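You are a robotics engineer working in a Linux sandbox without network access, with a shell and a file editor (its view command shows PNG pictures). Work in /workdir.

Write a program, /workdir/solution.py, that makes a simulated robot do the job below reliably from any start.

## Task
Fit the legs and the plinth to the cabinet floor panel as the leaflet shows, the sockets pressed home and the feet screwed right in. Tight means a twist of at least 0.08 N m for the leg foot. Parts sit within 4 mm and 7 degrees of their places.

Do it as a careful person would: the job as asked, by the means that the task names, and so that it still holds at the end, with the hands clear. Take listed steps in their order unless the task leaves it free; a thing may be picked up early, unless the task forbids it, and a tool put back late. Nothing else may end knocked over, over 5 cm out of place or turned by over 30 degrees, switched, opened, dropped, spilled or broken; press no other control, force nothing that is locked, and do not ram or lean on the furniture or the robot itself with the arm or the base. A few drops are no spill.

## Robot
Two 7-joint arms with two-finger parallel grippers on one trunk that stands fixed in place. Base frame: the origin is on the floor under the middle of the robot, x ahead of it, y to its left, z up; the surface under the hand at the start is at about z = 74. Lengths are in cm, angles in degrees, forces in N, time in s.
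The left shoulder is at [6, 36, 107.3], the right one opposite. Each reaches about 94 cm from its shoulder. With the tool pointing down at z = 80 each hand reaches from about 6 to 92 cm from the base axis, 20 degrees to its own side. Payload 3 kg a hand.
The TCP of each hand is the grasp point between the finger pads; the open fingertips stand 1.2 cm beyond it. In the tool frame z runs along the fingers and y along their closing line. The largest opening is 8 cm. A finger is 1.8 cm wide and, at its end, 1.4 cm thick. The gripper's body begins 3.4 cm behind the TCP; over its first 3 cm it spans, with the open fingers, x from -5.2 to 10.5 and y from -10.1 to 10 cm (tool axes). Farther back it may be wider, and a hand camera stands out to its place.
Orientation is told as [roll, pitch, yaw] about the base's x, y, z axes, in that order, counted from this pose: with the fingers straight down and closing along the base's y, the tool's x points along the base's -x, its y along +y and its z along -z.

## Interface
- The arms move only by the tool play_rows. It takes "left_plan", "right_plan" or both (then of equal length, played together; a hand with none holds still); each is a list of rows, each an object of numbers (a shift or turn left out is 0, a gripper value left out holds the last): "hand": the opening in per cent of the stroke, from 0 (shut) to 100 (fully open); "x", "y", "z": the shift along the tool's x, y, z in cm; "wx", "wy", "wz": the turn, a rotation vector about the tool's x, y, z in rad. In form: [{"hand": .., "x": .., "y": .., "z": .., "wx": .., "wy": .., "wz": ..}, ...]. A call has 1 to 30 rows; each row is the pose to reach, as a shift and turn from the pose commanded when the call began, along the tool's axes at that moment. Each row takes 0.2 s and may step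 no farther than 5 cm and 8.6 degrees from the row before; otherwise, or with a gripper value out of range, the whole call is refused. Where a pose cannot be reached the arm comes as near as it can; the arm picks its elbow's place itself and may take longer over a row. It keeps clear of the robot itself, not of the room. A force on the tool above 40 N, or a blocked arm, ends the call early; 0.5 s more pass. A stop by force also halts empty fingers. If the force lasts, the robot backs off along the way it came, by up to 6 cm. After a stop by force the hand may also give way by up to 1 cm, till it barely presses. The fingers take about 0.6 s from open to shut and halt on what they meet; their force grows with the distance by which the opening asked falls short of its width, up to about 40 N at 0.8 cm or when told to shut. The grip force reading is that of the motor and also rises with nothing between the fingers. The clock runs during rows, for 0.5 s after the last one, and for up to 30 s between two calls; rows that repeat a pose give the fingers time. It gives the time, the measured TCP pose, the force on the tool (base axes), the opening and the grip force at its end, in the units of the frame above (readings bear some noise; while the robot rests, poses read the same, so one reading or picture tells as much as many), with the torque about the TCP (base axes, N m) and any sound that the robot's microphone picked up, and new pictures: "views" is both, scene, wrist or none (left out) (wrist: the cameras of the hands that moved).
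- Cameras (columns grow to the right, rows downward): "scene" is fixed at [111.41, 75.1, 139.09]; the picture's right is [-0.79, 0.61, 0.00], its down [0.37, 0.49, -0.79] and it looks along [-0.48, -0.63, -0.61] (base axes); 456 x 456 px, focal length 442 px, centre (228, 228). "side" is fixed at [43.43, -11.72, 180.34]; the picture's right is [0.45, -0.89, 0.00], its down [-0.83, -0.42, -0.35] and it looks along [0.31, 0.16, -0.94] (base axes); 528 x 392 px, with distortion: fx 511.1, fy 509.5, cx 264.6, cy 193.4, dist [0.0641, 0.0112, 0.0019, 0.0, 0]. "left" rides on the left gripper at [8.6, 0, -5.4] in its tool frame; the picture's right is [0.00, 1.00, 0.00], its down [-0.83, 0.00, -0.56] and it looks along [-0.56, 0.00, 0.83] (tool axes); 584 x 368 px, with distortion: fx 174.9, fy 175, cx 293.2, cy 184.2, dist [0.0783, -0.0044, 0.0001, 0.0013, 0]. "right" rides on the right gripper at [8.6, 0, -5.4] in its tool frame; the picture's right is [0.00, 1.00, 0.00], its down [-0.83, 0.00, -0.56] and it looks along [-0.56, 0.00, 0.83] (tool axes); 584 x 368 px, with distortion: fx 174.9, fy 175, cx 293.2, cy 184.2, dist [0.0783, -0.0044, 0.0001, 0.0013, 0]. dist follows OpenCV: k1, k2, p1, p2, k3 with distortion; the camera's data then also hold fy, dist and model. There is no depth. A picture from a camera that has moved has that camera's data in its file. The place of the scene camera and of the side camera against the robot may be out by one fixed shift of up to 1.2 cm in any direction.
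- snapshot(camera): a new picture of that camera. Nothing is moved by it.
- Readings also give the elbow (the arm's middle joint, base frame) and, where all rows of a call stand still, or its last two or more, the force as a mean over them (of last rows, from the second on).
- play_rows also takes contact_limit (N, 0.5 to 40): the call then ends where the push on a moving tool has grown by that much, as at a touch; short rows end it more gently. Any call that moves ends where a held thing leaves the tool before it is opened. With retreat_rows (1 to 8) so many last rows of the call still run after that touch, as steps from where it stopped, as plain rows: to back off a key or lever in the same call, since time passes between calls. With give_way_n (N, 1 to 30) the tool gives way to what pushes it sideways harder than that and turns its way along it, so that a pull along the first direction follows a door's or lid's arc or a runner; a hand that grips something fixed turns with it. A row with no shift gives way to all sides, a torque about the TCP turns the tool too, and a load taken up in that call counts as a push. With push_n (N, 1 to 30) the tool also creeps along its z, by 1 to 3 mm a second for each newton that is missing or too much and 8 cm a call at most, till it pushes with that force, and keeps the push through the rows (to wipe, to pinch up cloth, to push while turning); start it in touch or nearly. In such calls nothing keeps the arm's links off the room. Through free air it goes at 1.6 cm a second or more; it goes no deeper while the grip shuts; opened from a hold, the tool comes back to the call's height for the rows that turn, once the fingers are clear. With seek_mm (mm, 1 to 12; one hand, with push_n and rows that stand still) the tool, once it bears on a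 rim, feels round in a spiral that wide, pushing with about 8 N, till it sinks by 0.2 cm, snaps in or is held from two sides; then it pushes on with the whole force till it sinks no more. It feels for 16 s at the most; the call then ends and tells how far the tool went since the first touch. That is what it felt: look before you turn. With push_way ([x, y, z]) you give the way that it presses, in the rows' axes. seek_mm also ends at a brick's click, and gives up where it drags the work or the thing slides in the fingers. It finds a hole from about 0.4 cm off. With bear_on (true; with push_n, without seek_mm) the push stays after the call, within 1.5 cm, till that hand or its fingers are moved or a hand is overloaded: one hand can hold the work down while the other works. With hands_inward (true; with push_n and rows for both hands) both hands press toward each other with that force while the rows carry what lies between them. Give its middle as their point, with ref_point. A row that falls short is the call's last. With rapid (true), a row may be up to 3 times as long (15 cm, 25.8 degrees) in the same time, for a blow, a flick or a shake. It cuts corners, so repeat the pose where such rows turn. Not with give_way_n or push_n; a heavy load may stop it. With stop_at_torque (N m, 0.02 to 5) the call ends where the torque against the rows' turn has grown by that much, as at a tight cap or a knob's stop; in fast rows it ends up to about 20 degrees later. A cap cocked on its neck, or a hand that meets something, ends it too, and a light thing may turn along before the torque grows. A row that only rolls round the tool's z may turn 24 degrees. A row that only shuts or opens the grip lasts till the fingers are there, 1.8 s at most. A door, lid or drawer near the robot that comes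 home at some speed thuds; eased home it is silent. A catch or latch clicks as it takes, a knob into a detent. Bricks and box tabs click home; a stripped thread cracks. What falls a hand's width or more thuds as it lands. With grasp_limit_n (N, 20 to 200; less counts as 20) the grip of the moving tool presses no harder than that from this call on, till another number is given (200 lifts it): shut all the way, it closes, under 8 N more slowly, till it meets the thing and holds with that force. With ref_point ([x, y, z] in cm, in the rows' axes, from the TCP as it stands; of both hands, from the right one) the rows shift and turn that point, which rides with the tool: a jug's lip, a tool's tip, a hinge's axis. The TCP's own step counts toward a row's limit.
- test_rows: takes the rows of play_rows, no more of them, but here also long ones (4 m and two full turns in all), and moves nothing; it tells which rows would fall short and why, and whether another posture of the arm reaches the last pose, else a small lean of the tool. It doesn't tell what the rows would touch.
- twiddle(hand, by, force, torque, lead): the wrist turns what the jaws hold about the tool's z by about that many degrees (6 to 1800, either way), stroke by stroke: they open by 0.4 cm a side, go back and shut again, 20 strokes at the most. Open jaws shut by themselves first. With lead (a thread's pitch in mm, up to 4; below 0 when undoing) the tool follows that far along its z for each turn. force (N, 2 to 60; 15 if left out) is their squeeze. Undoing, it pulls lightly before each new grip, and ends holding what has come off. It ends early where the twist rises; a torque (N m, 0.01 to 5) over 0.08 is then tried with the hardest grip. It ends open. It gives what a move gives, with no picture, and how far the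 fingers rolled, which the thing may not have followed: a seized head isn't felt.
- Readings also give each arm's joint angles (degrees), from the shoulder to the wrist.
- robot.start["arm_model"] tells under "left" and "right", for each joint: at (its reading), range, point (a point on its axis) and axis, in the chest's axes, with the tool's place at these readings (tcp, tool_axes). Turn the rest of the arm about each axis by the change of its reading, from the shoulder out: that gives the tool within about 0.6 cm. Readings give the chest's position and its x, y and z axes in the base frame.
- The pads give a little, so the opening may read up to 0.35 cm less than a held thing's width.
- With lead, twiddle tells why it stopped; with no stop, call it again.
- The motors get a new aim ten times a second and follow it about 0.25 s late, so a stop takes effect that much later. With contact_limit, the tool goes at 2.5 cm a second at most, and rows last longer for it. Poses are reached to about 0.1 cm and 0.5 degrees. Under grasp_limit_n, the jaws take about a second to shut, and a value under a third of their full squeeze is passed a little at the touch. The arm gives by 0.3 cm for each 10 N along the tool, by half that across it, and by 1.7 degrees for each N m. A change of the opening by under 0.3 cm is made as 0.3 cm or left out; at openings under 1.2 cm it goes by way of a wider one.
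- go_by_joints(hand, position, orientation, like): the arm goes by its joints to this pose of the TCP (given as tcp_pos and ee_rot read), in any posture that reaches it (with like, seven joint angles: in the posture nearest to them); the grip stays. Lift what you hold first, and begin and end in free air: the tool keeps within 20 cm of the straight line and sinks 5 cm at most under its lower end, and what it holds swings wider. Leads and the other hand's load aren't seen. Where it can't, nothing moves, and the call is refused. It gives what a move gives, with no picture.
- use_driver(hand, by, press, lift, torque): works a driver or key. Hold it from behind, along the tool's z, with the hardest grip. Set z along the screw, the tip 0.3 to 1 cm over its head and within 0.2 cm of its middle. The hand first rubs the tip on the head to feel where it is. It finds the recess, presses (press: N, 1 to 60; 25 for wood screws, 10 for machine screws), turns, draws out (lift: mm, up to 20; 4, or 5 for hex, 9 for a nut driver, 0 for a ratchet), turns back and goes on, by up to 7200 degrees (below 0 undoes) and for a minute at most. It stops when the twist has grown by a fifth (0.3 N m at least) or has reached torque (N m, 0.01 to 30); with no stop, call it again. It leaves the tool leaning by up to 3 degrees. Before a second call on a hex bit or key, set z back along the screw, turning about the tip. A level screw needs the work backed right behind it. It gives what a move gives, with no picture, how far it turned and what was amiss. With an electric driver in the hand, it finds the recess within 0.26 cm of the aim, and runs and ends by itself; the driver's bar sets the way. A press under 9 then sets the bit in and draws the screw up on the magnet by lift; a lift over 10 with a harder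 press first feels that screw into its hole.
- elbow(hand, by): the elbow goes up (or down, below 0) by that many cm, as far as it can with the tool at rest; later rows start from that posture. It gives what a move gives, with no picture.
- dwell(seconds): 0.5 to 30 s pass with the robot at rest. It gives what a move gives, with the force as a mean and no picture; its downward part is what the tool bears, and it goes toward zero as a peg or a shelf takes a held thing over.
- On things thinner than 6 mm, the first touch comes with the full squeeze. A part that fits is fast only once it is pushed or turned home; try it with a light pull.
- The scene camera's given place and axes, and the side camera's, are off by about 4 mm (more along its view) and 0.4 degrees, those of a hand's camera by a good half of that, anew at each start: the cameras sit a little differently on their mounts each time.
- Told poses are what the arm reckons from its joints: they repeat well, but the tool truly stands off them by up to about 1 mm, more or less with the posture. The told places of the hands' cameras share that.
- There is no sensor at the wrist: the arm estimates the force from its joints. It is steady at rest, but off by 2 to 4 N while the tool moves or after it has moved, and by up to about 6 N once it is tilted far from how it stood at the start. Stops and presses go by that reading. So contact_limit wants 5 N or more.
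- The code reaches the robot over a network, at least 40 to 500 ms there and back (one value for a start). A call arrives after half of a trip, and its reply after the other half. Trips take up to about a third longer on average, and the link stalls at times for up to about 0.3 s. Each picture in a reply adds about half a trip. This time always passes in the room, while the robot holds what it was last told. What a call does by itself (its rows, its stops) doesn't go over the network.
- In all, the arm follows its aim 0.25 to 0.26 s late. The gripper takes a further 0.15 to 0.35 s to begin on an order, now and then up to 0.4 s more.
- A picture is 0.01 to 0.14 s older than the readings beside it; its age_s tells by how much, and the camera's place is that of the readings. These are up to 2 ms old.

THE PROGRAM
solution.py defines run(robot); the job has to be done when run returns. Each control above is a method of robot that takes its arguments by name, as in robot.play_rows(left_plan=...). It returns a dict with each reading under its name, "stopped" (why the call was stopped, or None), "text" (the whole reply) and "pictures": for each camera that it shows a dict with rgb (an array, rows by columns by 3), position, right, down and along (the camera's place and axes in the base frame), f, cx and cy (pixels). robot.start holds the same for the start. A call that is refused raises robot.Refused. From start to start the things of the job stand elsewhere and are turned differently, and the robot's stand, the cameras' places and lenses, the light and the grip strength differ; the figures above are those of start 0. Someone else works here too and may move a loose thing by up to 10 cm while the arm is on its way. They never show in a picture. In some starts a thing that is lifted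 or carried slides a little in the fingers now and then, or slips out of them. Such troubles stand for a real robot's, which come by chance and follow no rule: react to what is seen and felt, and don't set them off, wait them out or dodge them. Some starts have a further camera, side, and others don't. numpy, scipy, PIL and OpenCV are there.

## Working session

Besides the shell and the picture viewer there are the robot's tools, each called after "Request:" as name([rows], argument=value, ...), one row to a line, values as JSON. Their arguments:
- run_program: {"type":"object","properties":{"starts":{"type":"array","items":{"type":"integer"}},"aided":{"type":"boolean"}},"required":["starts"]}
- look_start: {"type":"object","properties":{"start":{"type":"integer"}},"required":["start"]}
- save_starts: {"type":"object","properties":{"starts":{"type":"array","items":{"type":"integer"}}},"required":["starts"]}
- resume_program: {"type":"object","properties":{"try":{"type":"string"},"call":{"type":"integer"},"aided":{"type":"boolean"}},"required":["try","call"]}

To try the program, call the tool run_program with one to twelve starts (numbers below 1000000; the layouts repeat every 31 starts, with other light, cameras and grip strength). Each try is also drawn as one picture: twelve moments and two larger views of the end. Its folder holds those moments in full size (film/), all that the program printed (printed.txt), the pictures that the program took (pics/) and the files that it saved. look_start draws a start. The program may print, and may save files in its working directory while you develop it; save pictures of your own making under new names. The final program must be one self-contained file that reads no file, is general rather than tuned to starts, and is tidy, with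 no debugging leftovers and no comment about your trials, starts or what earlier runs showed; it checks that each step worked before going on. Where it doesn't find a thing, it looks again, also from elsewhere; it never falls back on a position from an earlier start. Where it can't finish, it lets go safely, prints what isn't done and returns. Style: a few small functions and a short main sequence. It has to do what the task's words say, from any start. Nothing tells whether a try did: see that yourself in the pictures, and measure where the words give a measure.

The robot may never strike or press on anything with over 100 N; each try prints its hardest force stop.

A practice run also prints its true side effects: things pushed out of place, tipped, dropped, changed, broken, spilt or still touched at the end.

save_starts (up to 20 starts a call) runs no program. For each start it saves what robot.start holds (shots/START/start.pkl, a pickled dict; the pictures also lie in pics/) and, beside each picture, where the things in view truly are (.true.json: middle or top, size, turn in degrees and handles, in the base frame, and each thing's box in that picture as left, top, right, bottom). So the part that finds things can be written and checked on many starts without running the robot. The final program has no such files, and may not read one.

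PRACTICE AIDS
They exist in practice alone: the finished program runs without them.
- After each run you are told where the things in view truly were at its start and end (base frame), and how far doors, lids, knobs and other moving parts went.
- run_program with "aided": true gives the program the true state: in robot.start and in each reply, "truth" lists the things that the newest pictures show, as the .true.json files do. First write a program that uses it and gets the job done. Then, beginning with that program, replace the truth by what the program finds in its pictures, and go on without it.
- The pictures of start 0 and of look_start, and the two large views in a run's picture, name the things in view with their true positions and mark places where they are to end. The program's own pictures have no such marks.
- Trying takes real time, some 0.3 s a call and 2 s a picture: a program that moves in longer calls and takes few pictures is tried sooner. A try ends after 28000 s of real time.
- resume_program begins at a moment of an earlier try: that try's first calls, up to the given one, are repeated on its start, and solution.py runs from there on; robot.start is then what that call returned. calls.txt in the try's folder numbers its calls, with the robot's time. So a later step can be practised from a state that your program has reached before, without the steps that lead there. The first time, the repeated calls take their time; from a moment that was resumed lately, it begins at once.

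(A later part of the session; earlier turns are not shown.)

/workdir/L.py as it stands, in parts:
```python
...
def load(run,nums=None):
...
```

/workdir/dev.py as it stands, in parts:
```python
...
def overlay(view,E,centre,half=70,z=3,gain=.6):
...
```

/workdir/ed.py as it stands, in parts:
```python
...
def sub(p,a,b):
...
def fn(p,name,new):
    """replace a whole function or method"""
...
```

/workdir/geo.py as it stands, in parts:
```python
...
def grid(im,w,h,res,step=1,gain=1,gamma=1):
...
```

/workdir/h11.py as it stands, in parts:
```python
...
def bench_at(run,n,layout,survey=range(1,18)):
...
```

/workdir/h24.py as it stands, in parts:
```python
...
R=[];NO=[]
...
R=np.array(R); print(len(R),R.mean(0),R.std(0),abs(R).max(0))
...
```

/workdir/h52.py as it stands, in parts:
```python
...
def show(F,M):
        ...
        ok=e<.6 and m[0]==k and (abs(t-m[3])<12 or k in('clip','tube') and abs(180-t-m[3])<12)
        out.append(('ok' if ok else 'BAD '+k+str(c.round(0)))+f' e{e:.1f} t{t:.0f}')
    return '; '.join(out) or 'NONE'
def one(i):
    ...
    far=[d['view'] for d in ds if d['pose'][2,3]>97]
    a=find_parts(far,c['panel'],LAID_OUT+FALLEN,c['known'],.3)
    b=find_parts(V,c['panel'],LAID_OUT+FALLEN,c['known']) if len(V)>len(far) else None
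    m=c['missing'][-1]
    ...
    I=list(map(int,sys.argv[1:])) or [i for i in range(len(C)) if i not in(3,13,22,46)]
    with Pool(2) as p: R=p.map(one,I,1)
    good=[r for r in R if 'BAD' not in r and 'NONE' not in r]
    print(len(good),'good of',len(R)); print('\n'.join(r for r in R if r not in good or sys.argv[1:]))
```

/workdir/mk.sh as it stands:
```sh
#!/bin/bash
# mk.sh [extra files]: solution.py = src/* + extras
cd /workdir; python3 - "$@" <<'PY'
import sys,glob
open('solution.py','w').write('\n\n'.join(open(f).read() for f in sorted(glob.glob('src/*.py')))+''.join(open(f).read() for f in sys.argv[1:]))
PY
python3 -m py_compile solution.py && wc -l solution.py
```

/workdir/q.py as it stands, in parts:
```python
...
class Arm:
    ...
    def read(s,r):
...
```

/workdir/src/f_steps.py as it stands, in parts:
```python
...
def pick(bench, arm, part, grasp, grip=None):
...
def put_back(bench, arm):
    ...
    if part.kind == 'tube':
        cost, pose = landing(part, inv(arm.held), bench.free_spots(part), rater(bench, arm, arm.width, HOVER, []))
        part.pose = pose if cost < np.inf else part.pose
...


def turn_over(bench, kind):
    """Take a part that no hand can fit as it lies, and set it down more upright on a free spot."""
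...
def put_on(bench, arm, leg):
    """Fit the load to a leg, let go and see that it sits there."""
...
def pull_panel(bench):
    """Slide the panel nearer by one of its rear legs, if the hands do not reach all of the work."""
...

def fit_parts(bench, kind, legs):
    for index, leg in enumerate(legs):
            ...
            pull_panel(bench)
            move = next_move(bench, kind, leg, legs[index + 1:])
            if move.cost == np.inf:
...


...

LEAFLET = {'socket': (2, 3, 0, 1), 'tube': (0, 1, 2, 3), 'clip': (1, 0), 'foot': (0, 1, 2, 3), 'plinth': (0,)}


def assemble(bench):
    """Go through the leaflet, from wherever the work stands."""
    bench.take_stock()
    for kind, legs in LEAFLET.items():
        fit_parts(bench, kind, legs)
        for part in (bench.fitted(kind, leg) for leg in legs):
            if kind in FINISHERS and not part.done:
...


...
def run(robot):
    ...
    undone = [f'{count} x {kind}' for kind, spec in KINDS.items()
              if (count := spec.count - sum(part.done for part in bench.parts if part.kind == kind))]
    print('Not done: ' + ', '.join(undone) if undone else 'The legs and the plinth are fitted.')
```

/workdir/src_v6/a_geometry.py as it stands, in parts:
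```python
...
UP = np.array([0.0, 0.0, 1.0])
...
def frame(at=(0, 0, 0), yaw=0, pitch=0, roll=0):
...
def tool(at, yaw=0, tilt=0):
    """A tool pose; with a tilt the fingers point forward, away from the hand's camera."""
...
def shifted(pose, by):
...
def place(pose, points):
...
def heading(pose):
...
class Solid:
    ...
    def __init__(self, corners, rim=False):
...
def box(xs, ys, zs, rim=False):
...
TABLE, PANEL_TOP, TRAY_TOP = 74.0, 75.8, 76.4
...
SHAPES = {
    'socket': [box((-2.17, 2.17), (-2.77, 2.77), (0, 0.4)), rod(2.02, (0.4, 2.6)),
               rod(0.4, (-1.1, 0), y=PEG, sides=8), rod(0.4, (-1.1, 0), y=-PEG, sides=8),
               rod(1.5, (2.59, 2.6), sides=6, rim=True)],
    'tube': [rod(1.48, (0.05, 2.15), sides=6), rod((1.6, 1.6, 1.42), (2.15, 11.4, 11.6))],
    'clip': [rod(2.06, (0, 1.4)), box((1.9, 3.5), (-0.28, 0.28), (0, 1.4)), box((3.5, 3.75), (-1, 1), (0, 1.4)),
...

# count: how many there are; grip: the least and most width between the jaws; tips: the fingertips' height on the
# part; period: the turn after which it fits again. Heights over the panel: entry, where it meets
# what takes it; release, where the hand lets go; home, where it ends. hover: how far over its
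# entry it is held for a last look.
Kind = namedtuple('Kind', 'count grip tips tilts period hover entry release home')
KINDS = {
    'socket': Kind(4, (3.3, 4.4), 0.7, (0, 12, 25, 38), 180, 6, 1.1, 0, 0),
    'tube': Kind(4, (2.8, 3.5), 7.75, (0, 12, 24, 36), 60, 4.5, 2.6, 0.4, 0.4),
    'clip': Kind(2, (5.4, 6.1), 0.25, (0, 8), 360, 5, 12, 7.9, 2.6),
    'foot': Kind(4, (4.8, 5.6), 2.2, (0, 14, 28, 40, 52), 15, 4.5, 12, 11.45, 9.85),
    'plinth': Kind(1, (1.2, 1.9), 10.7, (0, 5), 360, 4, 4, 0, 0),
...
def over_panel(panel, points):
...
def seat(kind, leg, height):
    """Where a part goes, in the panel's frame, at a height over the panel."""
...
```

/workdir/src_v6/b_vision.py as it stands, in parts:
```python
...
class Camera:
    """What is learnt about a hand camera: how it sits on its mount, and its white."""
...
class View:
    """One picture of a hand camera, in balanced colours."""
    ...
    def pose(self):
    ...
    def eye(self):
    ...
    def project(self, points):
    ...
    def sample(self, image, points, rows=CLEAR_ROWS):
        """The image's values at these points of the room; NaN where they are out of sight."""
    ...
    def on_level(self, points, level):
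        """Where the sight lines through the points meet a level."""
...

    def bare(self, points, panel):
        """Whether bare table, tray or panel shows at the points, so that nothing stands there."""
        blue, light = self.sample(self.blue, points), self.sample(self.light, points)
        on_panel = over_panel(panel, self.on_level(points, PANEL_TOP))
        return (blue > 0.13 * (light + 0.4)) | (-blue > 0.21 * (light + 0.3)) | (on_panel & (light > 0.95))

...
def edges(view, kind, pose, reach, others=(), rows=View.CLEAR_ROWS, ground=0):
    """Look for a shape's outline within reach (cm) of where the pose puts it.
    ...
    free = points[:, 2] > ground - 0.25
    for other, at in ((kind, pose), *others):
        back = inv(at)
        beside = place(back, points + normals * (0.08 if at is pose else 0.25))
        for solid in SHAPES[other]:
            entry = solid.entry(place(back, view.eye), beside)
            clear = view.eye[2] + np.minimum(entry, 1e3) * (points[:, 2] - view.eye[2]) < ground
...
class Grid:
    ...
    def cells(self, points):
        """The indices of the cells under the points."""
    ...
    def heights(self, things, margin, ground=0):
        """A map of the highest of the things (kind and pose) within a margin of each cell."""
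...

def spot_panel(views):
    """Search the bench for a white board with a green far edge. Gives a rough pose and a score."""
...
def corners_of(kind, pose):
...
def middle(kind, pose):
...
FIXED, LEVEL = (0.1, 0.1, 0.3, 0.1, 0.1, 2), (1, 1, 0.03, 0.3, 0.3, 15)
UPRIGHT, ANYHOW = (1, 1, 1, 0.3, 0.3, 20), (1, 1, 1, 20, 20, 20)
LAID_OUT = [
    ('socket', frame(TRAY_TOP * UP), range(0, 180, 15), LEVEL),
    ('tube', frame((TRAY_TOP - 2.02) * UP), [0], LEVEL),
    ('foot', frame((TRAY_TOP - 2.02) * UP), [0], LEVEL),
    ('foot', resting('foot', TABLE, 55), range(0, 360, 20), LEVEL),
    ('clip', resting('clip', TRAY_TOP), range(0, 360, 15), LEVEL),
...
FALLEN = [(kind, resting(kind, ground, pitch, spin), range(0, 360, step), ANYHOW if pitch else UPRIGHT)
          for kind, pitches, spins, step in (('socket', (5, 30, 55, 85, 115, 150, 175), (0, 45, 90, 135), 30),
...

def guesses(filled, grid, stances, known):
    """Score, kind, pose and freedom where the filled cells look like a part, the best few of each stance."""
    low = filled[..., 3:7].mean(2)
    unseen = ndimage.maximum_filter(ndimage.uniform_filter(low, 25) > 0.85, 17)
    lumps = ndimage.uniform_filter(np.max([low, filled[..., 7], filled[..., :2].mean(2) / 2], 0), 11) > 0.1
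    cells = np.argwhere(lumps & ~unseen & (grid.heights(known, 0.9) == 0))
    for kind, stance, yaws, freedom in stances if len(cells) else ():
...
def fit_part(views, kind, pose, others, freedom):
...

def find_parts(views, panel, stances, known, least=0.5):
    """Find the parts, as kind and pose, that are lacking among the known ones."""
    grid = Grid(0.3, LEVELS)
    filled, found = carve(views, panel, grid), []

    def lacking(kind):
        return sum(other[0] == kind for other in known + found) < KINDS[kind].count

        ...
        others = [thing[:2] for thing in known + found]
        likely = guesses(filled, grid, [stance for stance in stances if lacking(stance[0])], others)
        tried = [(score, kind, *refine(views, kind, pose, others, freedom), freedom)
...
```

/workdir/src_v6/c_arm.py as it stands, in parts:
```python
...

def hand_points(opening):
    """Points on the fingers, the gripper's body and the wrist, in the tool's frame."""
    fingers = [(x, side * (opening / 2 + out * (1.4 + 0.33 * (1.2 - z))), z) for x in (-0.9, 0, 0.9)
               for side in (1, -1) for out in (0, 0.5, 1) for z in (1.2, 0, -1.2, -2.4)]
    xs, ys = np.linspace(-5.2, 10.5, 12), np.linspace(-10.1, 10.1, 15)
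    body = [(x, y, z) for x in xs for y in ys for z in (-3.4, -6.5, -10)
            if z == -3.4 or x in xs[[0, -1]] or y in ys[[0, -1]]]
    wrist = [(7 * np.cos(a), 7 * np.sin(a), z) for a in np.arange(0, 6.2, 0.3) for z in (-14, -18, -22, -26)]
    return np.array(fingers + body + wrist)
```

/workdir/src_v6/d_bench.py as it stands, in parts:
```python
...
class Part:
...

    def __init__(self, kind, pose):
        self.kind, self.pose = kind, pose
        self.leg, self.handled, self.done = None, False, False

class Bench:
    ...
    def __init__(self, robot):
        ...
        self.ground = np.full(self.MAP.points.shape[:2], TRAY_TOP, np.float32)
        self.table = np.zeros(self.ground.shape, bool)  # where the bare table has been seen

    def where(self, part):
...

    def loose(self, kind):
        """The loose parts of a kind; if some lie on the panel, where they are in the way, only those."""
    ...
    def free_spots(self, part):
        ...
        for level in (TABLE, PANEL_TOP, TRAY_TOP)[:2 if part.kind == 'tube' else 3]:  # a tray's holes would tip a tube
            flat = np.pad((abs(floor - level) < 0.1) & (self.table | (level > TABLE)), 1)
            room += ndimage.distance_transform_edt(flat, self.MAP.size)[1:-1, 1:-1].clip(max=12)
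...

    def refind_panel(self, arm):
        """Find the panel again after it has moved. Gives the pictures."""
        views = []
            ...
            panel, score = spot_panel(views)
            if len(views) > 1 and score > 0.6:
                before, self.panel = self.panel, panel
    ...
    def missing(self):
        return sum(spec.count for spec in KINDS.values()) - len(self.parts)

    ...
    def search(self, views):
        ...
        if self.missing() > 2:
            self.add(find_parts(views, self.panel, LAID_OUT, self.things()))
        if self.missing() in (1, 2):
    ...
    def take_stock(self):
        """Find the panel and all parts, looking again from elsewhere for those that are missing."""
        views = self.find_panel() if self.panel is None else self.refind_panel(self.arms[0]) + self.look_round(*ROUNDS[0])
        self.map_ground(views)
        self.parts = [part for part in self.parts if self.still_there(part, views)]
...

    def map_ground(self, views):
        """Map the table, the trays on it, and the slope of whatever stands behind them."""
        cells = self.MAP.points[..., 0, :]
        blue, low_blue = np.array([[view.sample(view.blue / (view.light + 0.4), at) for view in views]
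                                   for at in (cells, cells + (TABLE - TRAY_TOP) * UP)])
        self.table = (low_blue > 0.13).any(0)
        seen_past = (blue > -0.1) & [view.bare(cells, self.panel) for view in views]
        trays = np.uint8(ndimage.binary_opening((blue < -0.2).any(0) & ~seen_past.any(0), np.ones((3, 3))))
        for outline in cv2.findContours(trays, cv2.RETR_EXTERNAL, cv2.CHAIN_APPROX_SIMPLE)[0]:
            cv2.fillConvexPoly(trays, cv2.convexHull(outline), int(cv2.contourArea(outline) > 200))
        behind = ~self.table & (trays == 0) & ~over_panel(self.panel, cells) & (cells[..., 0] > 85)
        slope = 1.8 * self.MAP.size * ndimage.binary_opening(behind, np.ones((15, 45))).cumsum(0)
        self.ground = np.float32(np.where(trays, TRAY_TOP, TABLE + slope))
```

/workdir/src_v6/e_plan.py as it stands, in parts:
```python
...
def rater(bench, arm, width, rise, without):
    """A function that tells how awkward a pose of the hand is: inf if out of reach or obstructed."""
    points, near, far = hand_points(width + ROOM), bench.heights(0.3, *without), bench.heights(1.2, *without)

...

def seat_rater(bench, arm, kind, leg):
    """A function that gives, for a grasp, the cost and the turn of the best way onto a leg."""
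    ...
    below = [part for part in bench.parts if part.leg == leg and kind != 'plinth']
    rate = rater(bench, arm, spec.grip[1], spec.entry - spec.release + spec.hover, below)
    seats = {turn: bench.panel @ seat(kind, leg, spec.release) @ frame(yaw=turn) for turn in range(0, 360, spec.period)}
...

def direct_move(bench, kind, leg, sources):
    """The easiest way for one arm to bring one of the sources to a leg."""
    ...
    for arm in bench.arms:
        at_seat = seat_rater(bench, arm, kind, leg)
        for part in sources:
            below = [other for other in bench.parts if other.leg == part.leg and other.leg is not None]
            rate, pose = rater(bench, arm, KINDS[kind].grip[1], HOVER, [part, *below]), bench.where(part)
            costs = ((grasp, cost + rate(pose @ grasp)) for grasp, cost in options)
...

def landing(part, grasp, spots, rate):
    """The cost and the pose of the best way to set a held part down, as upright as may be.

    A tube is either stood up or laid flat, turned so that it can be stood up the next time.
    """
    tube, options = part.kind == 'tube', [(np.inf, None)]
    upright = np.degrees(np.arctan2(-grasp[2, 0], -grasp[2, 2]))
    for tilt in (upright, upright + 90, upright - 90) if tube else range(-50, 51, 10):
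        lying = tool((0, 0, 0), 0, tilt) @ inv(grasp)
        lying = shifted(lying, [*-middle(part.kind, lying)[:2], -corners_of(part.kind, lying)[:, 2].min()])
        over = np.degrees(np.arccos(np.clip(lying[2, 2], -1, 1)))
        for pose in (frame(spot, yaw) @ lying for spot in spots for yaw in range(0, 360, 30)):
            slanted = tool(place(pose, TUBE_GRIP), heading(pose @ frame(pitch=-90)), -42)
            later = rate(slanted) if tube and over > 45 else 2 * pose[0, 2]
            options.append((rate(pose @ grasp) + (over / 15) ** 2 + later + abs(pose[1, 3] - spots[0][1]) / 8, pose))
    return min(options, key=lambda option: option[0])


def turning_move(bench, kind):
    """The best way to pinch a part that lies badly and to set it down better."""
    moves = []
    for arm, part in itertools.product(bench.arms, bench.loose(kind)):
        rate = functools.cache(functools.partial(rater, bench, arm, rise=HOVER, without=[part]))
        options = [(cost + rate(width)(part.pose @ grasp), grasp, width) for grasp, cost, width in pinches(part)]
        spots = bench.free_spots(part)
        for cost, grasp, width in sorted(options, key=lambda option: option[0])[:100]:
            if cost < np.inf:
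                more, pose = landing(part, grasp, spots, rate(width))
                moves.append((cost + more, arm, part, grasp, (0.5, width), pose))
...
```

```bash
cd /workdir; pkill -f h52.py; free -m | head -2; cat > p1.py <<'E'
import h52,cProfile,pstats
cProfile.run('print(h52.one(41))','p.out'); pstats.Stats('p.out').sort_stats('cumtime').print_stats(14)
E
OMP_NUM_THREADS=1 timeout 500 python3 p1.py | grep -vE "^$" | cut -c1-140 | tail -20
```

```text
               total        used        free      shared  buff/cache   available
Mem:            3984         344        3116          13         770        3640
41 tube t90 10/14: BAD tube[ 54. -39.  81.] e51.9 t21 | BAD tube[95. 69. 76.] e68.0 t91 76s
Tue Dec 29 07:57:54 2026    p.out
         22937345 function calls (22932357 primitive calls) in 75.989 seconds
   Ordered by: cumulative time
   List reduced from 358 to 14 due to restriction <14>
   ncalls  tottime  percall  cumtime  percall filename:lineno(function)
        1    0.000    0.000   75.989   75.989 {built-in method builtins.exec}
        1    0.004    0.004   75.989   75.989 <string>:1(<module>)
        1    0.001    0.001   75.985   75.985 /workdir/h52.py:12(one)
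        2    0.002    0.001   75.686   37.843 <string>:529(find_parts)
      368    0.003    0.000   49.414    0.134 <string>:482(fit_part)
      368    0.130    0.000   48.884    0.133 <string>:286(fit)
     2208    0.058    0.000   48.325    0.022 <string>:487(measure)
    13248    7.660    0.001   48.253    0.004 <string>:243(edges)
       42    0.003    0.000   38.685    0.921 <string>:516(best_fit)
   702144   14.526    0.000   24.756    0.000 <string>:103(entry)
105277/100313    0.065    0.000   24.694    0.000 {built-in method builtins.sorted}
      340    0.447    0.001   24.156    0.071 <string>:463(guesses)
     3246   15.417    0.005   22.598    0.007 <string>:347(mean)
  1555500   12.202    0.000   12.202    0.000 {method 'reduce' of 'numpy.ufunc' objects}
```

```bash
cd /workdir; cat > h53.py <<'E'
from L import *
C=pickle.load(open('cases.pkl','rb'))
for i in (42,45):
    c=C[i]; m=c['missing'][-1]; a=np.radians(np.arange(0,360,15)); o=frame(m[1],m[2]+90)@frame((-.86,0,.7))
    ring=place(o,np.c_[1.85*np.cos(a),1.85*np.sin(a),0*a]); out=place(o,np.c_[3.6*np.cos(a),3.6*np.sin(a),0*a-1.4])
    P=place(c['panel'],np.stack(np.meshgrid(np.arange(-14,14.),np.arange(-13,13.),[0.]),-1).reshape(-1,3))
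    for d in load(c['run'],c['ns']):
        v=d['view']; r=v.sample(v.light,ring)
        if np.isnan(r).any(): continue
        L=v.sample(v.light,P); lv=np.nanpercentile(L,75)
        print(i,d['n'],f"dist {norm(v.eye-o[:3,3]):.0f} level {lv:.2f} p10/25/50 {np.nanpercentile(L,[10,25,50])/lv} ring {np.percentile(r,[25,50,90])/lv} round {np.nanpercentile(v.sample(v.light,out),[25,75])/lv} blue ring {np.median(v.sample(v.blue,ring)/r):.2f} panel {np.nanmedian(v.sample(v.blue,P)/L):.2f}")
E
python3 h53.py
```

```text
42 70 dist 38 level 1.75 p10/25/50 [0.22 0.75 0.93] ring [0.58 0.67 0.88] round [0.31 1.01] blue ring -0.01 panel -0.05
42 71 dist 35 level 1.76 p10/25/50 [0.2  0.76 0.94] ring [0.12 0.42 0.8 ] round [0.3  1.03] blue ring -0.01 panel -0.05
42 72 dist 35 level 1.58 p10/25/50 [0.19 0.55 0.95] ring [0.07 0.65 0.8 ] round [0.3 1. ] blue ring -0.00 panel -0.06
42 73 dist 46 level 1.57 p10/25/50 [0.16 0.7  0.97] ring [0.16 0.2  0.79] round [0.19 0.91] blue ring -0.08 panel -0.04
42 75 dist 46 level 1.88 p10/25/50 [0.15 0.34 0.93] ring [0.65 0.72 0.86] round [0.21 1.  ] blue ring -0.01 panel -0.05
42 77 dist 53 level 1.65 p10/25/50 [0.25 0.68 0.98] ring [0.62 0.65 0.75] round [0.19 0.92] blue ring 0.03 panel 0.00
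42 79 dist 53 level 1.81 p10/25/50 [0.24 0.52 0.93] ring [0.64 0.69 0.75] round [0.61 1.01] blue ring 0.04 panel -0.03
45 98 dist 37 level 1.55 p10/25/50 [0.23 0.65 0.9 ] ring [0.66 0.68 0.76] round [0.84 1.  ] blue ring 0.02 panel -0.04
45 99 dist 46 level 1.57 p10/25/50 [0.16 0.52 0.9 ] ring [0.69 0.72 0.8 ] round [0.87 0.99] blue ring 0.00 panel -0.04
45 101 dist 48 level 1.79 p10/25/50 [0.18 0.57 0.88] ring [0.6  0.65 0.74] round [0.46 0.89] blue ring 0.00 panel -0.05
45 102 dist 37 level 1.45 p10/25/50 [0.26 0.71 0.86] ring [0.6  0.63 0.68] round [0.75 0.94] blue ring 0.03 panel -0.04
45 103 dist 46 level 1.55 p10/25/50 [0.24 0.67 0.9 ] ring [0.64 0.66 0.73] round [0.86 1.  ] blue ring 0.03 panel -0.04
45 105 dist 48 level 1.69 p10/25/50 [0.24 0.69 0.91] ring [0.64 0.65 0.69] round [0.79 0.93] blue ring 0.02 panel -0.04
```

```bash
cd /workdir; cat > h54.py <<'E'
from h11 import *
C=pickle.load(open('cases.pkl','rb')); ims=[]
for i in map(int,sys.argv[1:]):
    c=C[i]; lay=int(c['run'].split('start')[1])%31
    B,d=bench_at(c['run'],c['ns'][-1],lay,c['ns'][:10]); H=B.heights(0)
    im=np.dstack([np.clip((H-73)*25,0,255)]*3).astype('u1'); im[B.table&(H<74.1)]=(60,100,200)
    for k in B.parts[:1]:
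        for s in B.free_spots(Part('tube',np.eye(4))): x,y=B.MAP.cells(s[None]); cv2.circle(im,(int(y[0]),int(x[0])),3,(255,0,0),-1)
    ims.append(im[::-1,::-1].copy())
sheet(ims,3,'o.png',.9)
E
python3 h54.py 41 45 37 23 28 17; cat shots/0/pics/*scene*.true.json | python3 -c "
import json,sys
for t in (lambda j:j['things'] if isinstance(j,dict) else j)(json.load(sys.stdin)):
    if 'leg' not in t['name'][:3]: print(t['name'],t.get('centre'),t.get('size'))"
```

```text
cabinet floor panel [69.9, 10.8, 74.9] [26.4, 29.2, 1.8]
plinth clip [81.3, 44.1, 77.1] [4.1, 5.8, 1.4]
plinth clip [82.9, 35.3, 77.1] [4.1, 5.8, 1.4]
plinth [72.7, 49.7, 83.6] [26.4, 2.5, 14.5]
```

View /workdir/o.png

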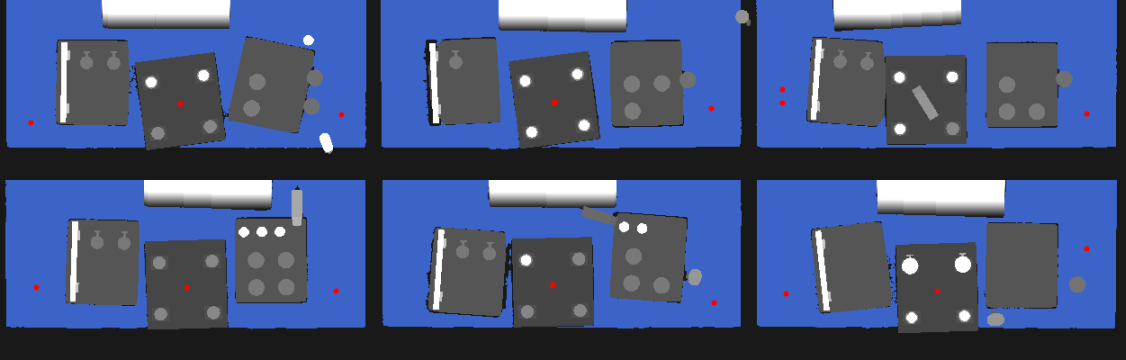

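```bash
cd /workdir; ls runs/032_start375/film | head -3; ls runs/032_start375 | grep -v pkl; python3 - <<'E'
import cv2,numpy as np,glob,json
ims=[]
for s,cam in ((0,'scene'),(3,'scene'),(7,'scene'),(0,'side')):
    f=glob.glob(f'shots/{s}/pics/*{cam}.png')
    if f: im=cv2.imread(f[0]); ims.append(cv2.resize(im[:300,:456],None,fx=1.2,fy=1.2,interpolation=cv2.INTER_CUBIC))
cv2.imwrite('o.png',np.vstack([np.hstack(ims[:2]),np.hstack(ims[2:4])]))
E
```

```text
00_0s.png
01_36s.png
02_67s.png
calls.txt
film
film.png
log.txt
pics
printed.txt
solution.py
truth.txt
```

View /workdir/o.png

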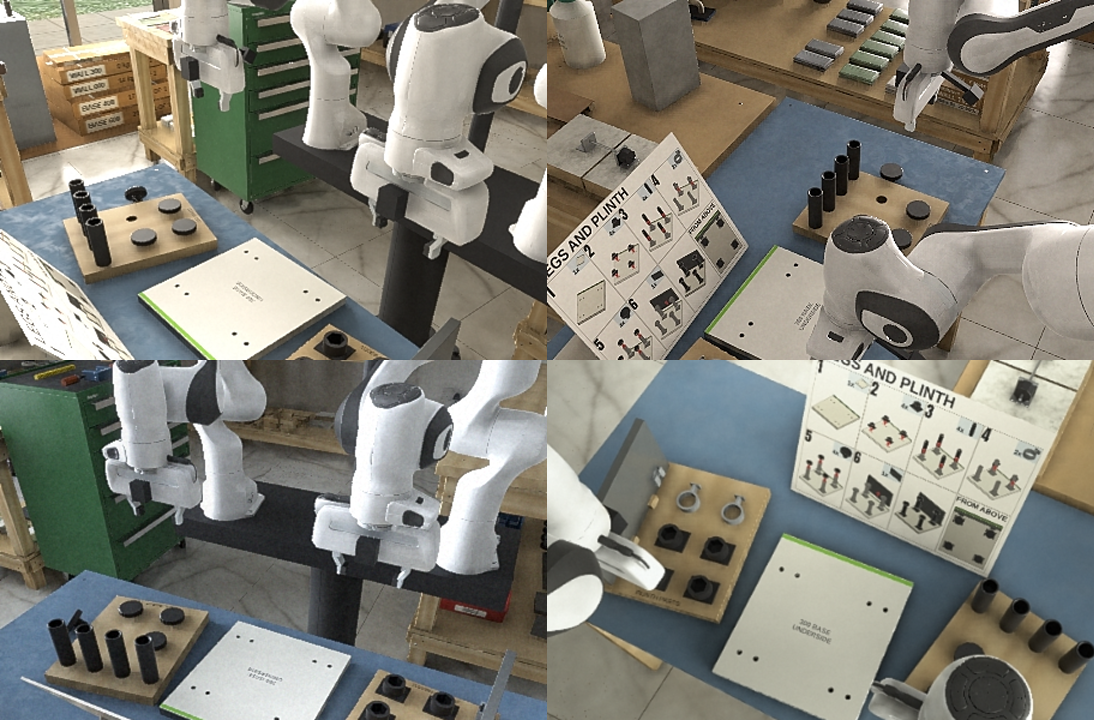

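```bash
cd /workdir; cat > xm.py <<'E'

def run(robot):
    import pickle
    B=Bench(robot); L,R=B.arms; out=[]
    L.go(tool((58,40,108)))
    R.go(tool((62,-5,112),0))
    for yaw in (0,90,170):
        R.go(tool((62,-5,112),yaw))
        L.go(tool((62,22,104),-90,62))
        p=robot.snapshot(camera='left')['pictures']['left']; out.append((dict(p),R.pose))
    pickle.dump(out,open('hand.pkl','wb'))
E
./mk.sh xm.py
python3 - <<'E'
from ed import *
sub(v,"""        on_panel = over_panel(panel, self.on_level(points, PANEL_TOP))
        return (blue > 0.13 * (light + 0.4)) | (-blue > 0.21 * (light + 0.3)) | (on_panel & (light > 0.95))""",
"""        board = self.sample(self.light, place(panel, np.mgrid[-14:15, -13:14, :1].T.reshape(-1, 3)))
        white = light > 0.8 * np.nanpercentile(np.append(board, [1] * 20), 75)
        white &= over_panel(panel, self.on_level(points, PANEL_TOP))
        return (blue > 0.13 * (light + 0.4)) | (-blue > 0.21 * (light + 0.3)) | white""")
sub(v,"""    for other, at in ((kind, pose), *others):
        back = inv(at)
""","""    for other, at in ((kind, pose), *others):
        if view.passes(pose[:3, 3], at[:3, 3]) > SIZES[kind] + SIZES[other]:
            continue
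        back = inv(at)
""")
sub(v,"""    def bare(self, points, panel):""",'''    def passes(self, target, point):
        """How near the sight line to the target comes to a point."""
        sight, offset = target - self.eye, point - self.eye
        return norm(offset - sight * np.clip(offset @ sight / (sight @ sight), 0, 1))

    def bare(self, points, panel):''')
sub(g,"""
# count: how many""","""SIZES = {kind: max(norm(solid.corners, axis=1).max() for solid in shape) + 0.3 for kind, shape in SHAPES.items()}

# count: how many""")
fn(v,'carve','''
def carve(views, panel, area, grid):
    """1 in the cells where something stands, 0 where a picture sees past to bare ground, else a half.

    Only pictures count in which the area, a map of the table, lies behind the cell.
    """
    filled = np.zeros(grid.points.shape[:3], np.float32)
    for row, points in zip(np.array_split(filled, 8), np.array_split(grid.points, 8)):
        points = points.reshape(-1, 3)
        left, sightings = np.arange(len(points)), np.zeros(len(points))
        for view in views:
            backed = area[grid.cells(view.on_level(points[left], TABLE))]
            sightings[left] += backed & ~np.isnan(view.sample(view.light, points[left]))
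            left = left[~view.bare(points[left], panel)]
        row.flat[left] = np.where(sightings[left] > 1, 1, 0.5)
    return filled
''')
sub(v,"def guesses(filled, grid, stances, known):","def guesses(filled, area, grid, stances, known):")
sub(v,"""    unseen = ndimage.maximum_filter(ndimage.uniform_filter(low, 25) > 0.85, 17)
""","")
sub(v,"lumps & ~unseen & (grid","lumps & area & (grid")
sub(v,"def find_parts(views, panel, stances, known, least=0.5):","def find_parts(views, panel, area, stances, known, least=0.5):")
sub(v,"carve(views, panel, grid), []","carve(views, panel, area, grid), []")
sub(v,"guesses(filled, grid, [","guesses(filled, area, grid, [")
sub(b,"""        self.table = np.zeros(self.ground.shape, bool)  # where the bare table has been seen
""","""        self.table = np.zeros(self.ground.shape, bool)  # where parts can lie
""")
s=open(b).read().replace("self.panel, LAID_OUT","self.panel, self.table, LAID_OUT"); open(b,'w').write(s)
fn(b,'map_ground','''
    def map_ground(self, views):
        """Map the table, the trays on it, and the slope of whatever stands behind them."""
        cells = self.MAP.points[..., 0, :]
        blue, low_blue = np.array([[view.sample(view.blue / (view.light + 0.4), at) for view in views]
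                                   for at in (cells, cells + (TABLE - TRAY_TOP) * UP)])
        top = (low_blue > 0.13).any(0)
        seen_past = (blue > -0.1) & [view.bare(cells, self.panel) for view in views]
        trays = hulls((blue < -0.2).any(0) & ~seen_past.any(0))
        behind = ~top & ~trays & ~over_panel(self.panel, cells) & (cells[..., 0] > 85)
        slope = 1.8 * self.MAP.size * ndimage.binary_opening(behind, np.ones((15, 45))).cumsum(0)
        self.ground = np.float32(np.where(trays, TRAY_TOP, TABLE + slope))
        self.table = hulls(top) & (trays | (slope == 0))
''')
sub(v,"def spot_panel(views):",'''def hulls(mask):
    """The large patches of a map, each filled out to its convex hull."""
    patches = np.uint8(ndimage.binary_opening(mask, np.ones((3, 3))))
    for outline in cv2.findContours(patches, cv2.RETR_EXTERNAL, cv2.CHAIN_APPROX_SIMPLE)[0]:
        cv2.fillConvexPoly(patches, cv2.convexHull(outline), int(cv2.contourArea(outline) > 200))
    return patches > 0


def spot_panel(views):''')
E
```

```text
1485 solution.py
```

Request:
run_program(starts=[0], aided=true)

```text
start 0: the program ran to its end; ended at 17 s after 11 calls; force stops 0; side effects: none; picture: runs/033_start0/film.png
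truly, at the start (base frame, cm): cabinet floor panel middle [69.9, 10.8, 74.9], turned -86.0 degrees; leg tube middle [86.5, -13.9, 80.2], turned -100.0 degrees; leg tube middle [85.4, -19.8, 80.2], turned -100.0 degrees; leg tube middle [84.3, -25.7, 80.2], turned -100.0 degrees; leg tube middle [83.2, -31.6, 80.2], turned -100.0 degrees; plinth clip middle [81.3, 44.1, 77.1], turned -80.0 degrees; plinth clip middle [82.9, 35.3, 77.1], turned -80.0 degrees; plinth middle [72.7, 49.7, 83.6], turned 10.0 degrees; leg socket middle [64.7, 41.1, 77.1], turned -80.0 degrees; leg foot middle [67.5, -14.5, 76.1], turned -100.0 degrees; leg socket middle [66.3, 32.2, 77.1], turned -80.0 degrees; leg foot middle [68.9, -35.0, 75.8], turned -85.0 degrees; leg socket middle [72.5, 42.5, 77.1], turned -80.0 degrees; leg foot middle [76.4, -16.1, 76.1], turned -100.0 degrees; leg socket middle [74.2, 33.7, 77.1], turned -80.0 degrees; leg foot middle [65.7, -24.3, 76.1], turned -123.0 degrees
truly, at the end (base frame, cm): cabinet floor panel middle [69.9, 10.8, 74.9], turned -86.0 degrees; leg tube middle [86.5, -13.9, 80.2], turned -100.0 degrees; leg tube middle [85.4, -19.8, 80.2], turned -100.0 degrees; leg tube middle [84.3, -25.7, 80.2], turned -100.0 degrees; leg tube middle [83.2, -31.6, 80.2], turned -100.0 degrees; plinth clip middle [81.3, 44.1, 77.1], turned -80.0 degrees; plinth clip middle [82.9, 35.3, 77.1], turned -80.0 degrees; plinth middle [72.7, 49.7, 83.6], turned 10.0 degrees; leg socket middle [64.7, 41.1, 77.1], turned -80.0 degrees; leg foot middle [67.5, -14.5, 76.1], turned -100.0 degrees; leg socket middle [66.3, 32.2, 77.1], turned -80.0 degrees; leg foot middle [68.9, -35.0, 75.8], turned -85.0 degrees; leg socket middle [72.5, 42.5, 77.1],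 turned -80.0 degrees; leg foot middle [76.4, -16.1, 76.1], turned -100.0 degrees; leg socket middle [74.2, 33.7, 77.1], turned -80.0 degrees; leg foot middle [65.7, -24.3, 76.1], turned -123.0 degrees
```

```bash
cd /workdir; cat > h55.py <<'E'
from L import *
ims=[]
for p,pose in pickle.load(open('runs/033_start0/hand.pkl','rb')):
    v=View(p,Camera()); z=4; u=v.project(place(pose,np.array([2,0,-6.]))); x0,y0=(u-(70,60)).astype(int)
    im=cv2.warpAffine(p['rgb'],np.array([[z,0,-x0*z],[0,z,-y0*z]],float),(140*z,110*z),flags=cv2.INTER_CUBIC)
    for s,col in ((box((-3.3,3.3),(-10.3,10.3),(-10,-3.4)),(255,0,0)),(box((-5.2,-3.2),(-2,2),(-10,-3.4)),(0,255,0)),(box((3.3,10.8),(-2.6,2.6),(-10,-3.4)),(0,0,255))):
        for q in v.project(place(pose,s.points)): cv2.circle(im,tuple(((q-[x0,y0])*z).round().astype(int)),1,col,-1)
    ims.append(im)
sheet(ims,3,'o.png',.8)
E
python3 h55.py
```

```text
(no output)
```

View /workdir/o.png

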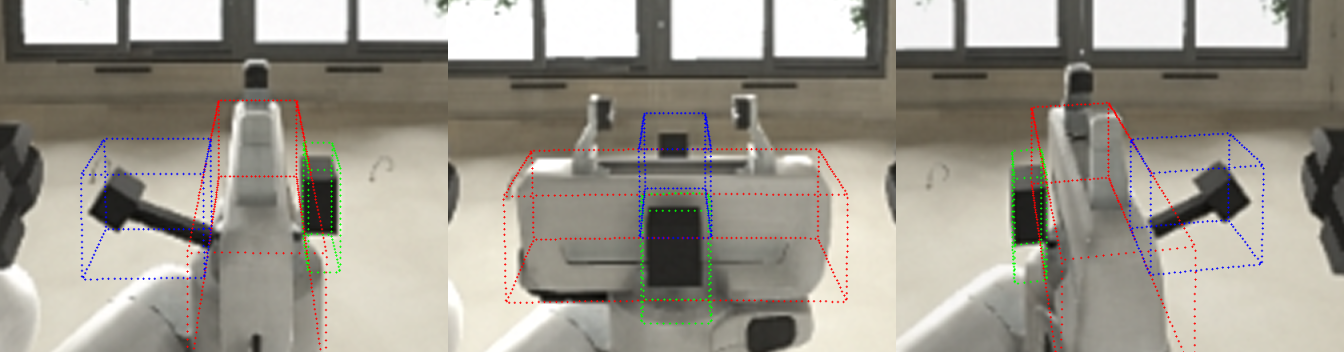

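```bash
cd /workdir; python3 - <<'E'
from ed import *
fn(c,'hand_points','''
def hand_points(opening):
    """Points on the fingers, the gripper's body, its camera and the wrist, in the tool's frame."""
    fingers = [(x, side * (opening / 2 + out * (1.4 + 0.33 * (1.2 - z))), z) for x in (-0.9, 0, 0.9)
               for side in (1, -1) for out in (0, 0.5, 1) for z in (1.2, 0, -1.2, -2.4)]
    body = [(side * x, y, z) for x, z in ((0.7, -3.4), (2.2, -3.4), (2.7, -6.5), (3.2, -10))
            for side in (1, -1) for y in np.linspace(-10.3, 10.3, 15)]
    camera = [(x, y, z) for x in np.linspace(-5.2, 10.5, 12) for y in (-1.9, 0, 1.9) for z in (-3.5, -8)]
    wrist = [(r * np.cos(a) - off, r * np.sin(a) + off, z) for a in np.arange(0, 6.2, 0.3)
             for r, off, z in ((4.8, 0, -10.5), (4, 3.4, -11.5), (7, 0, -17), (7, 0, -22), (7, 0, -26))]
    return np.array(fingers + body + camera + wrist)
''')
sub(e,"bench.heights(1.2, *without)","bench.heights(1.8, *without)")
sub(g,"""# count: how many there are; grip: the least and most width between the jaws; tips: the fingertips' height on the
# part; period: the turn after which it fits again. Heights over the panel: entry, where it meets
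# what takes it; release, where the hand lets go; home, where it ends. hover: how far over its
# entry it is held for a last look.
Kind = namedtuple('Kind', 'count grip""","""# The kinds in the leaflet's order. legs: where they go, in turn; grip: the least and most width between
# the jaws; tips: the fingertips' height on the part; period: the turn after which it fits again; hover: how
# far over its entry it is held for a last look. Heights over the panel: entry, where it meets what takes
# it; release, where the hand lets go; home, where it ends.
Kind = namedtuple('Kind', 'legs grip""")
for k,n,l in (('socket',4,'(2, 3, 0, 1)'),('tube',4,'(0, 1, 2, 3)'),('clip',2,'(1, 0)'),('foot',4,'(0, 1, 2, 3)'),('plinth',1,'(0,)')):
    sub(g,f"'{k}': Kind({n},",f"'{k}': Kind({l},")
sub(v,"< KINDS[kind].count","< len(KINDS[kind].legs)")
sub(b,"sum(spec.count for","sum(len(spec.legs) for")
sub(f,"count := spec.count -","count := len(spec.legs) -")
sub(f,"""LEAFLET = {'socket': (2, 3, 0, 1), 'tube': (0, 1, 2, 3), 'clip': (1, 0), 'foot': (0, 1, 2, 3), 'plinth': (0,)}


""","")
sub(f,"""    for kind, legs in LEAFLET.items():
        fit_parts(bench, kind, legs)
        for part in (bench.fitted(kind, leg) for leg in legs):""","""    for kind, spec in KINDS.items():
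        fit_parts(bench, kind)
        for part in (bench.fitted(kind, leg) for leg in spec.legs):""")
fn(f,'fit_parts','''
def fit_parts(bench, kind):
    while bench.vacant(kind):
        pull_panel(bench)
        move = next_move(bench, kind)
        if move.cost == np.inf:
            turn_over(bench, kind)
            raise Upset(f'a {kind} lay badly and had to be turned over')
        pick(bench, move.arm, move.part, move.grasp)
        put_on(bench, move.arm, move.leg)
''')
sub(b,"""    def loose(self, kind):""","""    def vacant(self, kind):
        return [leg for leg in KINDS[kind].legs if not self.fitted(kind, leg)]

    def loose(self, kind):""")
fn(e,'next_move','''
def next_move(bench, kind):
    """The next move toward filling a leg: straight there, or first onto a later leg for the other arm."""
    leg, *stops = bench.vacant(kind)
    relay, loose = kind in ('tube', 'foot'), bench.loose(kind)
    waiting = [part for part in bench.parts if part.kind == kind and part.leg is not None and part.leg > leg]
    best = direct_move(bench, kind, leg, loose + waiting * relay)
    for stop in stops if relay and best.cost > 2.5 else ():
        first = direct_move(bench, kind, stop, loose)
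        stand_in = Part(kind, seat(kind, stop, KINDS[kind].release), stop)
        cost = first.cost + direct_move(bench, kind, leg, [stand_in]).cost + 2
        best = min(best, first._replace(cost=cost), key=lambda move: move.cost)
    return best


def set_down_spots(bench, part):
    """Free spots for a part, each with the cost of going on from there. On the panel it is in the way."""
    def onward(spot):
        stand_in = Part(part.kind, frame(spot, heading(bench.panel)))
        return min(direct_move(bench, part.kind, bench.vacant(part.kind)[0], [stand_in], part).cost, 9)
    return [(spot, onward(spot) + 4 * over_panel(bench.panel, spot)) for spot in bench.free_spots(part)]
''')
sub(b,"""    def __init__(self, kind, pose):
        self.kind, self.pose = kind, pose
        self.leg, self.handled, self.done = None, False, False""","""    def __init__(self, kind, pose, leg=None):
        self.kind, self.pose, self.leg = kind, pose, leg
        self.handled, self.done = False, False""")
sub(e,"def direct_move(bench, kind, leg, sources):","def direct_move(bench, kind, leg, sources, *gone):")
sub(e,"HOVER, [part, *below])","HOVER, [part, *below, *gone])")
sub(e,"at_seat = seat_rater(bench, arm, kind, leg)","at_seat = seat_rater(bench, arm, kind, leg, *gone)")
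sub(e,"def seat_rater(bench, arm, kind, leg):","def seat_rater(bench, arm, kind, leg, *gone):")
sub(e,"spec.hover, below)","spec.hover, [*below, *gone])")
fn(e,'landing','''
def landing(part, grasp, spots, rate):
    """The cost and the pose of the best way to set a held part down, as upright as may be.

    A tube is either stood up or laid flat, turned so that it can be stood up the next time.
    """
    def later(pose):
        if part.kind == 'tube' and pose[2, 2] < 0.7:
            return rate(tool(place(pose, TUBE_GRIP), heading(pose @ frame(pitch=-90)), -42))
        return abs(heading(pose)) / 45 if part.kind == 'clip' else 2 * pose[0, 2]
    options, upright = [(np.inf, None)], np.degrees(np.arctan2(-grasp[2, 0], -grasp[2, 2]))
    for tilt in (upright, upright + 90, upright - 90) if part.kind == 'tube' else range(-50, 51, 10):
        lying = tool((0, 0, 0), 0, tilt) @ inv(grasp)
        lying = shifted(lying, [*-middle(part.kind, lying)[:2], -corners_of(part.kind, lying)[:, 2].min()])
        over = np.degrees(np.arccos(np.clip(lying[2, 2], -1, 1)))
        for (spot, onward), yaw in itertools.product(spots, range(0, 360, 30)):
            pose = frame(spot, yaw) @ lying
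            options.append((rate(pose @ grasp) + (over / 15) ** 2 + later(pose) + onward, pose))
    return min(options, key=lambda option: option[0])
''')
sub(e,"""    for arm, part in itertools.product(bench.arms, bench.loose(kind)):
""","""    spots = {part: set_down_spots(bench, part) for part in bench.loose(kind)}
    for arm, part in itertools.product(bench.arms, spots):
""")
sub(e,"""        spots = bench.free_spots(part)
""","")
sub(e,"landing(part, grasp, spots, rate(width))","landing(part, grasp, spots[part], rate(width))")
sub(f,"landing(part, inv(arm.held), bench.free_spots(part),","landing(part, inv(arm.held), set_down_spots(bench, part),")
sub(b,"(abs(floor - level) < 0.1) & (self.table | (level > TABLE)), 1)","(abs(floor - level) < 0.1) & self.table, 1)")
sub(b,'''    def refind_panel(self, arm):
        """Find the panel again after it has moved. Gives the pictures."""''','''    def refind_panel(self, arm, fewest=2):
        """Find the panel again after it has moved. Gives the pictures."""''')
sub(b,"if len(views) > 1 and score > 0.6:","if len(views) >= fewest and score > 0.6:")
sub(b,"""        views = self.find_panel() if self.panel is None else self.refind_panel(self.arms[0]) + self.look_round(*ROUNDS[0])
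""","""        if self.panel is None:
            views = self.find_panel()
        else:
            views = self.refind_panel(self.arms[0], 4) + self.look_round(*ROUNDS[0])
""")
sub('h52.py',"""    a=find_parts(far,c['panel'],LAID""","""    B=Bench.__new__(Bench); B.panel=c['panel']; B.map_ground(far)
    a=find_parts(far,c['panel'],B.table,LAID""")
sub('h52.py',"find_parts(V,c['panel'],LAID","find_parts(V,c['panel'],B.table,LAID")
sub('h52.py',"""    with Pool(2) as p: R=p.map(one,I,1)""","""    R=[]
    with Pool(2) as p:
        for r in p.imap(one,I,1): R.append(r); print(r,file=sys.stderr,flush=True)""")
E
OMP_NUM_THREADS=1 timeout 570 python3 h52.py 41 42 45 37 35 43 2>/dev/null
```

```text
6 good of 6
41 tube t90 10/14: ok e0.6 t94 | ok e0.2 t90 29s
42 clip t9 10/14: ok e0.4 t0 | ok e0.5 t0 100s
45 clip t0 8/12: ok e0.5 t0 | ok e0.5 t0 20s
37 tube t90 10/14: ok e0.1 t90 | ok e0.0 t92 16s
35 clip t0 10/14: ok e0.1 t0 | ok e0.1 t0 20s
43 clip t0 10/14: ok e0.4 t0 | ok e0.2 t0 17s
```

```bash
cd /workdir; sed -i "s/f' e{e:.1f} t{t:.0f}'/f' e{e:.1f} z{c[2]-m[1][2]:.1f} t{t:.0f}'/" h52.py; OMP_NUM_THREADS=1 nohup python3 h52.py > h52.out 2> h52.err & sleep 575; cat /workdir/h52.out
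```

```text
(no output)
```

```bash
cd /workdir; sleep 240; wc -l h52.err; cat h52.out; sed -E 's/ [0-9]+\/[0-9]+://; s/ok //g; s/ [0-9]+s$//' h52.err | paste - - | column -t -s$'\t' | cut -c1-150
```

```text
43 h52.err
37 good of 43
0 socket t31 10/14: BAD socket[72.  8. 77.] e0.6 z-0.5 t5 | BAD socket[73.  8. 77.] e1.1 z-1.0 t147 36s
8 socket t0 10/14: BAD socket[60.  3. 78.] e0.5 z0.5 t144 | ok e0.2 z0.0 t0 30s
10 socket t114 10/14: BAD socket[64. 25. 75.] e1.1 z-1.0 t173 | BAD socket[64. 25. 76.] e1.0 z-0.9 t172 69s
18 socket t31 10/14: BAD socket[72. -1. 77.] e0.3 z-0.3 t155 | ok e0.1 z-0.0 t32 32s
25 tube t102 12/16: BAD tube[58. 45. 82.] e85.9 z5.7 t21 | BAD tube[58. 45. 82.] e85.9 z5.7 t21 25s
27 socket t0 10/14: BAD socket[60.  6. 77.] e1.0 z-1.0 t177 | ok e0.2 z-0.1 t0 27sbash: column: command not found
```

```bash
cd /workdir; sed -E 's/ [0-9]+\/[0-9]+://; s/ok //g; s/ [0-9]+s$//; s/\[[^]]*\]//g' h52.err | grep -v BAD | awk -F'|' '{split($1,a," "); print a[1],a[2],a[3],($2~/e/?$2:a[4]" "a[5]" "a[6])}' | paste -d';' - - - | cut -c1-150
cat > h56.py <<'E'
"""overlay of the found pose (and a refit from truth-like stances) for a case"""
from L import *
C=pickle.load(open('cases.pkl','rb')); ims=[]
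for i in map(int,sys.argv[1:]):
    c=C[i]; ds=load(c['run'],c['ns']); V=[d['view'] for d in ds]; k,at,yaw,t=c['missing'][-1]; at=np.array(at)
    B=Bench.__new__(Bench); B.panel=c['panel']; B.map_ground(V[:10])
    F=find_parts(V,c['panel'],B.table,LAID_OUT+FALLEN,c['known']); p=F[0][1]
    R=[fit_part(V,k,frame(at,y)@frame(pitch=t)@frame(yaw=s)@frame(-middle(k,np.eye(4))),c['known'],ANYHOW) for y in range(0,360,30) for s in((0,45,90,135) if k=='socket' else [0])]
    b=max(R,key=lambda r:r[1]); print(i,'found q',fit_part(V,k,p,c['known'],FIXED)[1],'truth-seeded',b[1],middle(k,b[0])-at,np.degrees(np.arccos(b[0][2,2])))
    near=sorted(V,key=lambda v:(np.isnan(v.sample(v.light,at)),norm(v.eye-at)))[:4]
    for q in (p,b[0]): ims+=[overlay(v,[edges(v,k,q,.2,c['known'],ground=74)],at,half=50,z=2,gain=.7) for v in near[:3]]
sheet(ims,6,'o.png',1)
E
OMP_NUM_THREADS=1 python3 h56.py 0 10 25
```

```text
1 socket t44  e0.1 z-0.0 t45;2 socket t29  e0.1 z0.0 t29;4 socket t180  e0.1 z0.0 t180
5 socket t53  e0.0 z0.0 t53;6 socket t31  e0.1 z0.0 t31;7 socket t34  e0.1 z0.0 t33
9 socket t0  e0.1 z0.1 t0;11 socket t31  e0.2 z-0.1 t30;12 socket t0  e0.1 z-0.0 t0
14 clip t0  e0.2 z0.0 t0;15 clip t0  e0.1 z0.0 t0;16 socket t0  e0.2 z-0.1 t1
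17 foot t0  e0.2 z0.2 t0;19 socket t31  e0.1 z-0.0 t31;20 foot t55  e0.1 z0.1 t55
21 socket t0  e0.1 z0.1 t0;23 tube t106  e0.1 z0.0 t106;24 foot t54  e0.1 z0.1 t55
26 tube t90  e0.0 z-0.0 t92;28 tube t90  e0.2 z-0.1 t90;29 tube t0  e0.1 z0.1 t0
30 tube t90  e0.1 z0.1 t91;31 tube t0  e0.1 z0.1 t0;32 foot t0  e0.1 z0.0 t0
33 clip t0  e0.2 z0.0 t0;34 socket t0  e0.1 z0.1 t0;35 clip t0  e0.1 z0.0 t0
36 tube t90  e0.1 z0.0 t90;37 tube t90  e0.0 z0.0 t92;38 socket t31  e0.1 z-0.0 t31
39 socket t31  e0.1 z0.0 t31;40 socket t32  e0.1 z0.1 t32;41 tube t90  e0.2 z-0.1 t90
42 clip t9  e0.5 z-0.3 t0;43 clip t0  e0.2 z0.1 t0;44 clip t0  e0.2 z0.0 t0
45 clip t0  e0.5 z-0.3 t0;;
0 found q 0.673291 truth-seeded 0.93476766 [-0.06 -0.14 -0.06] 31.48129281347462
10 found q 0.5153731 truth-seeded 0.6287433 [0.04 0.09 0.05] 114.81777068421246
25 found q 0.6201667 truth-seeded 0.78421634 [-0.08  0.01  0.22] 101.61483486279644
```

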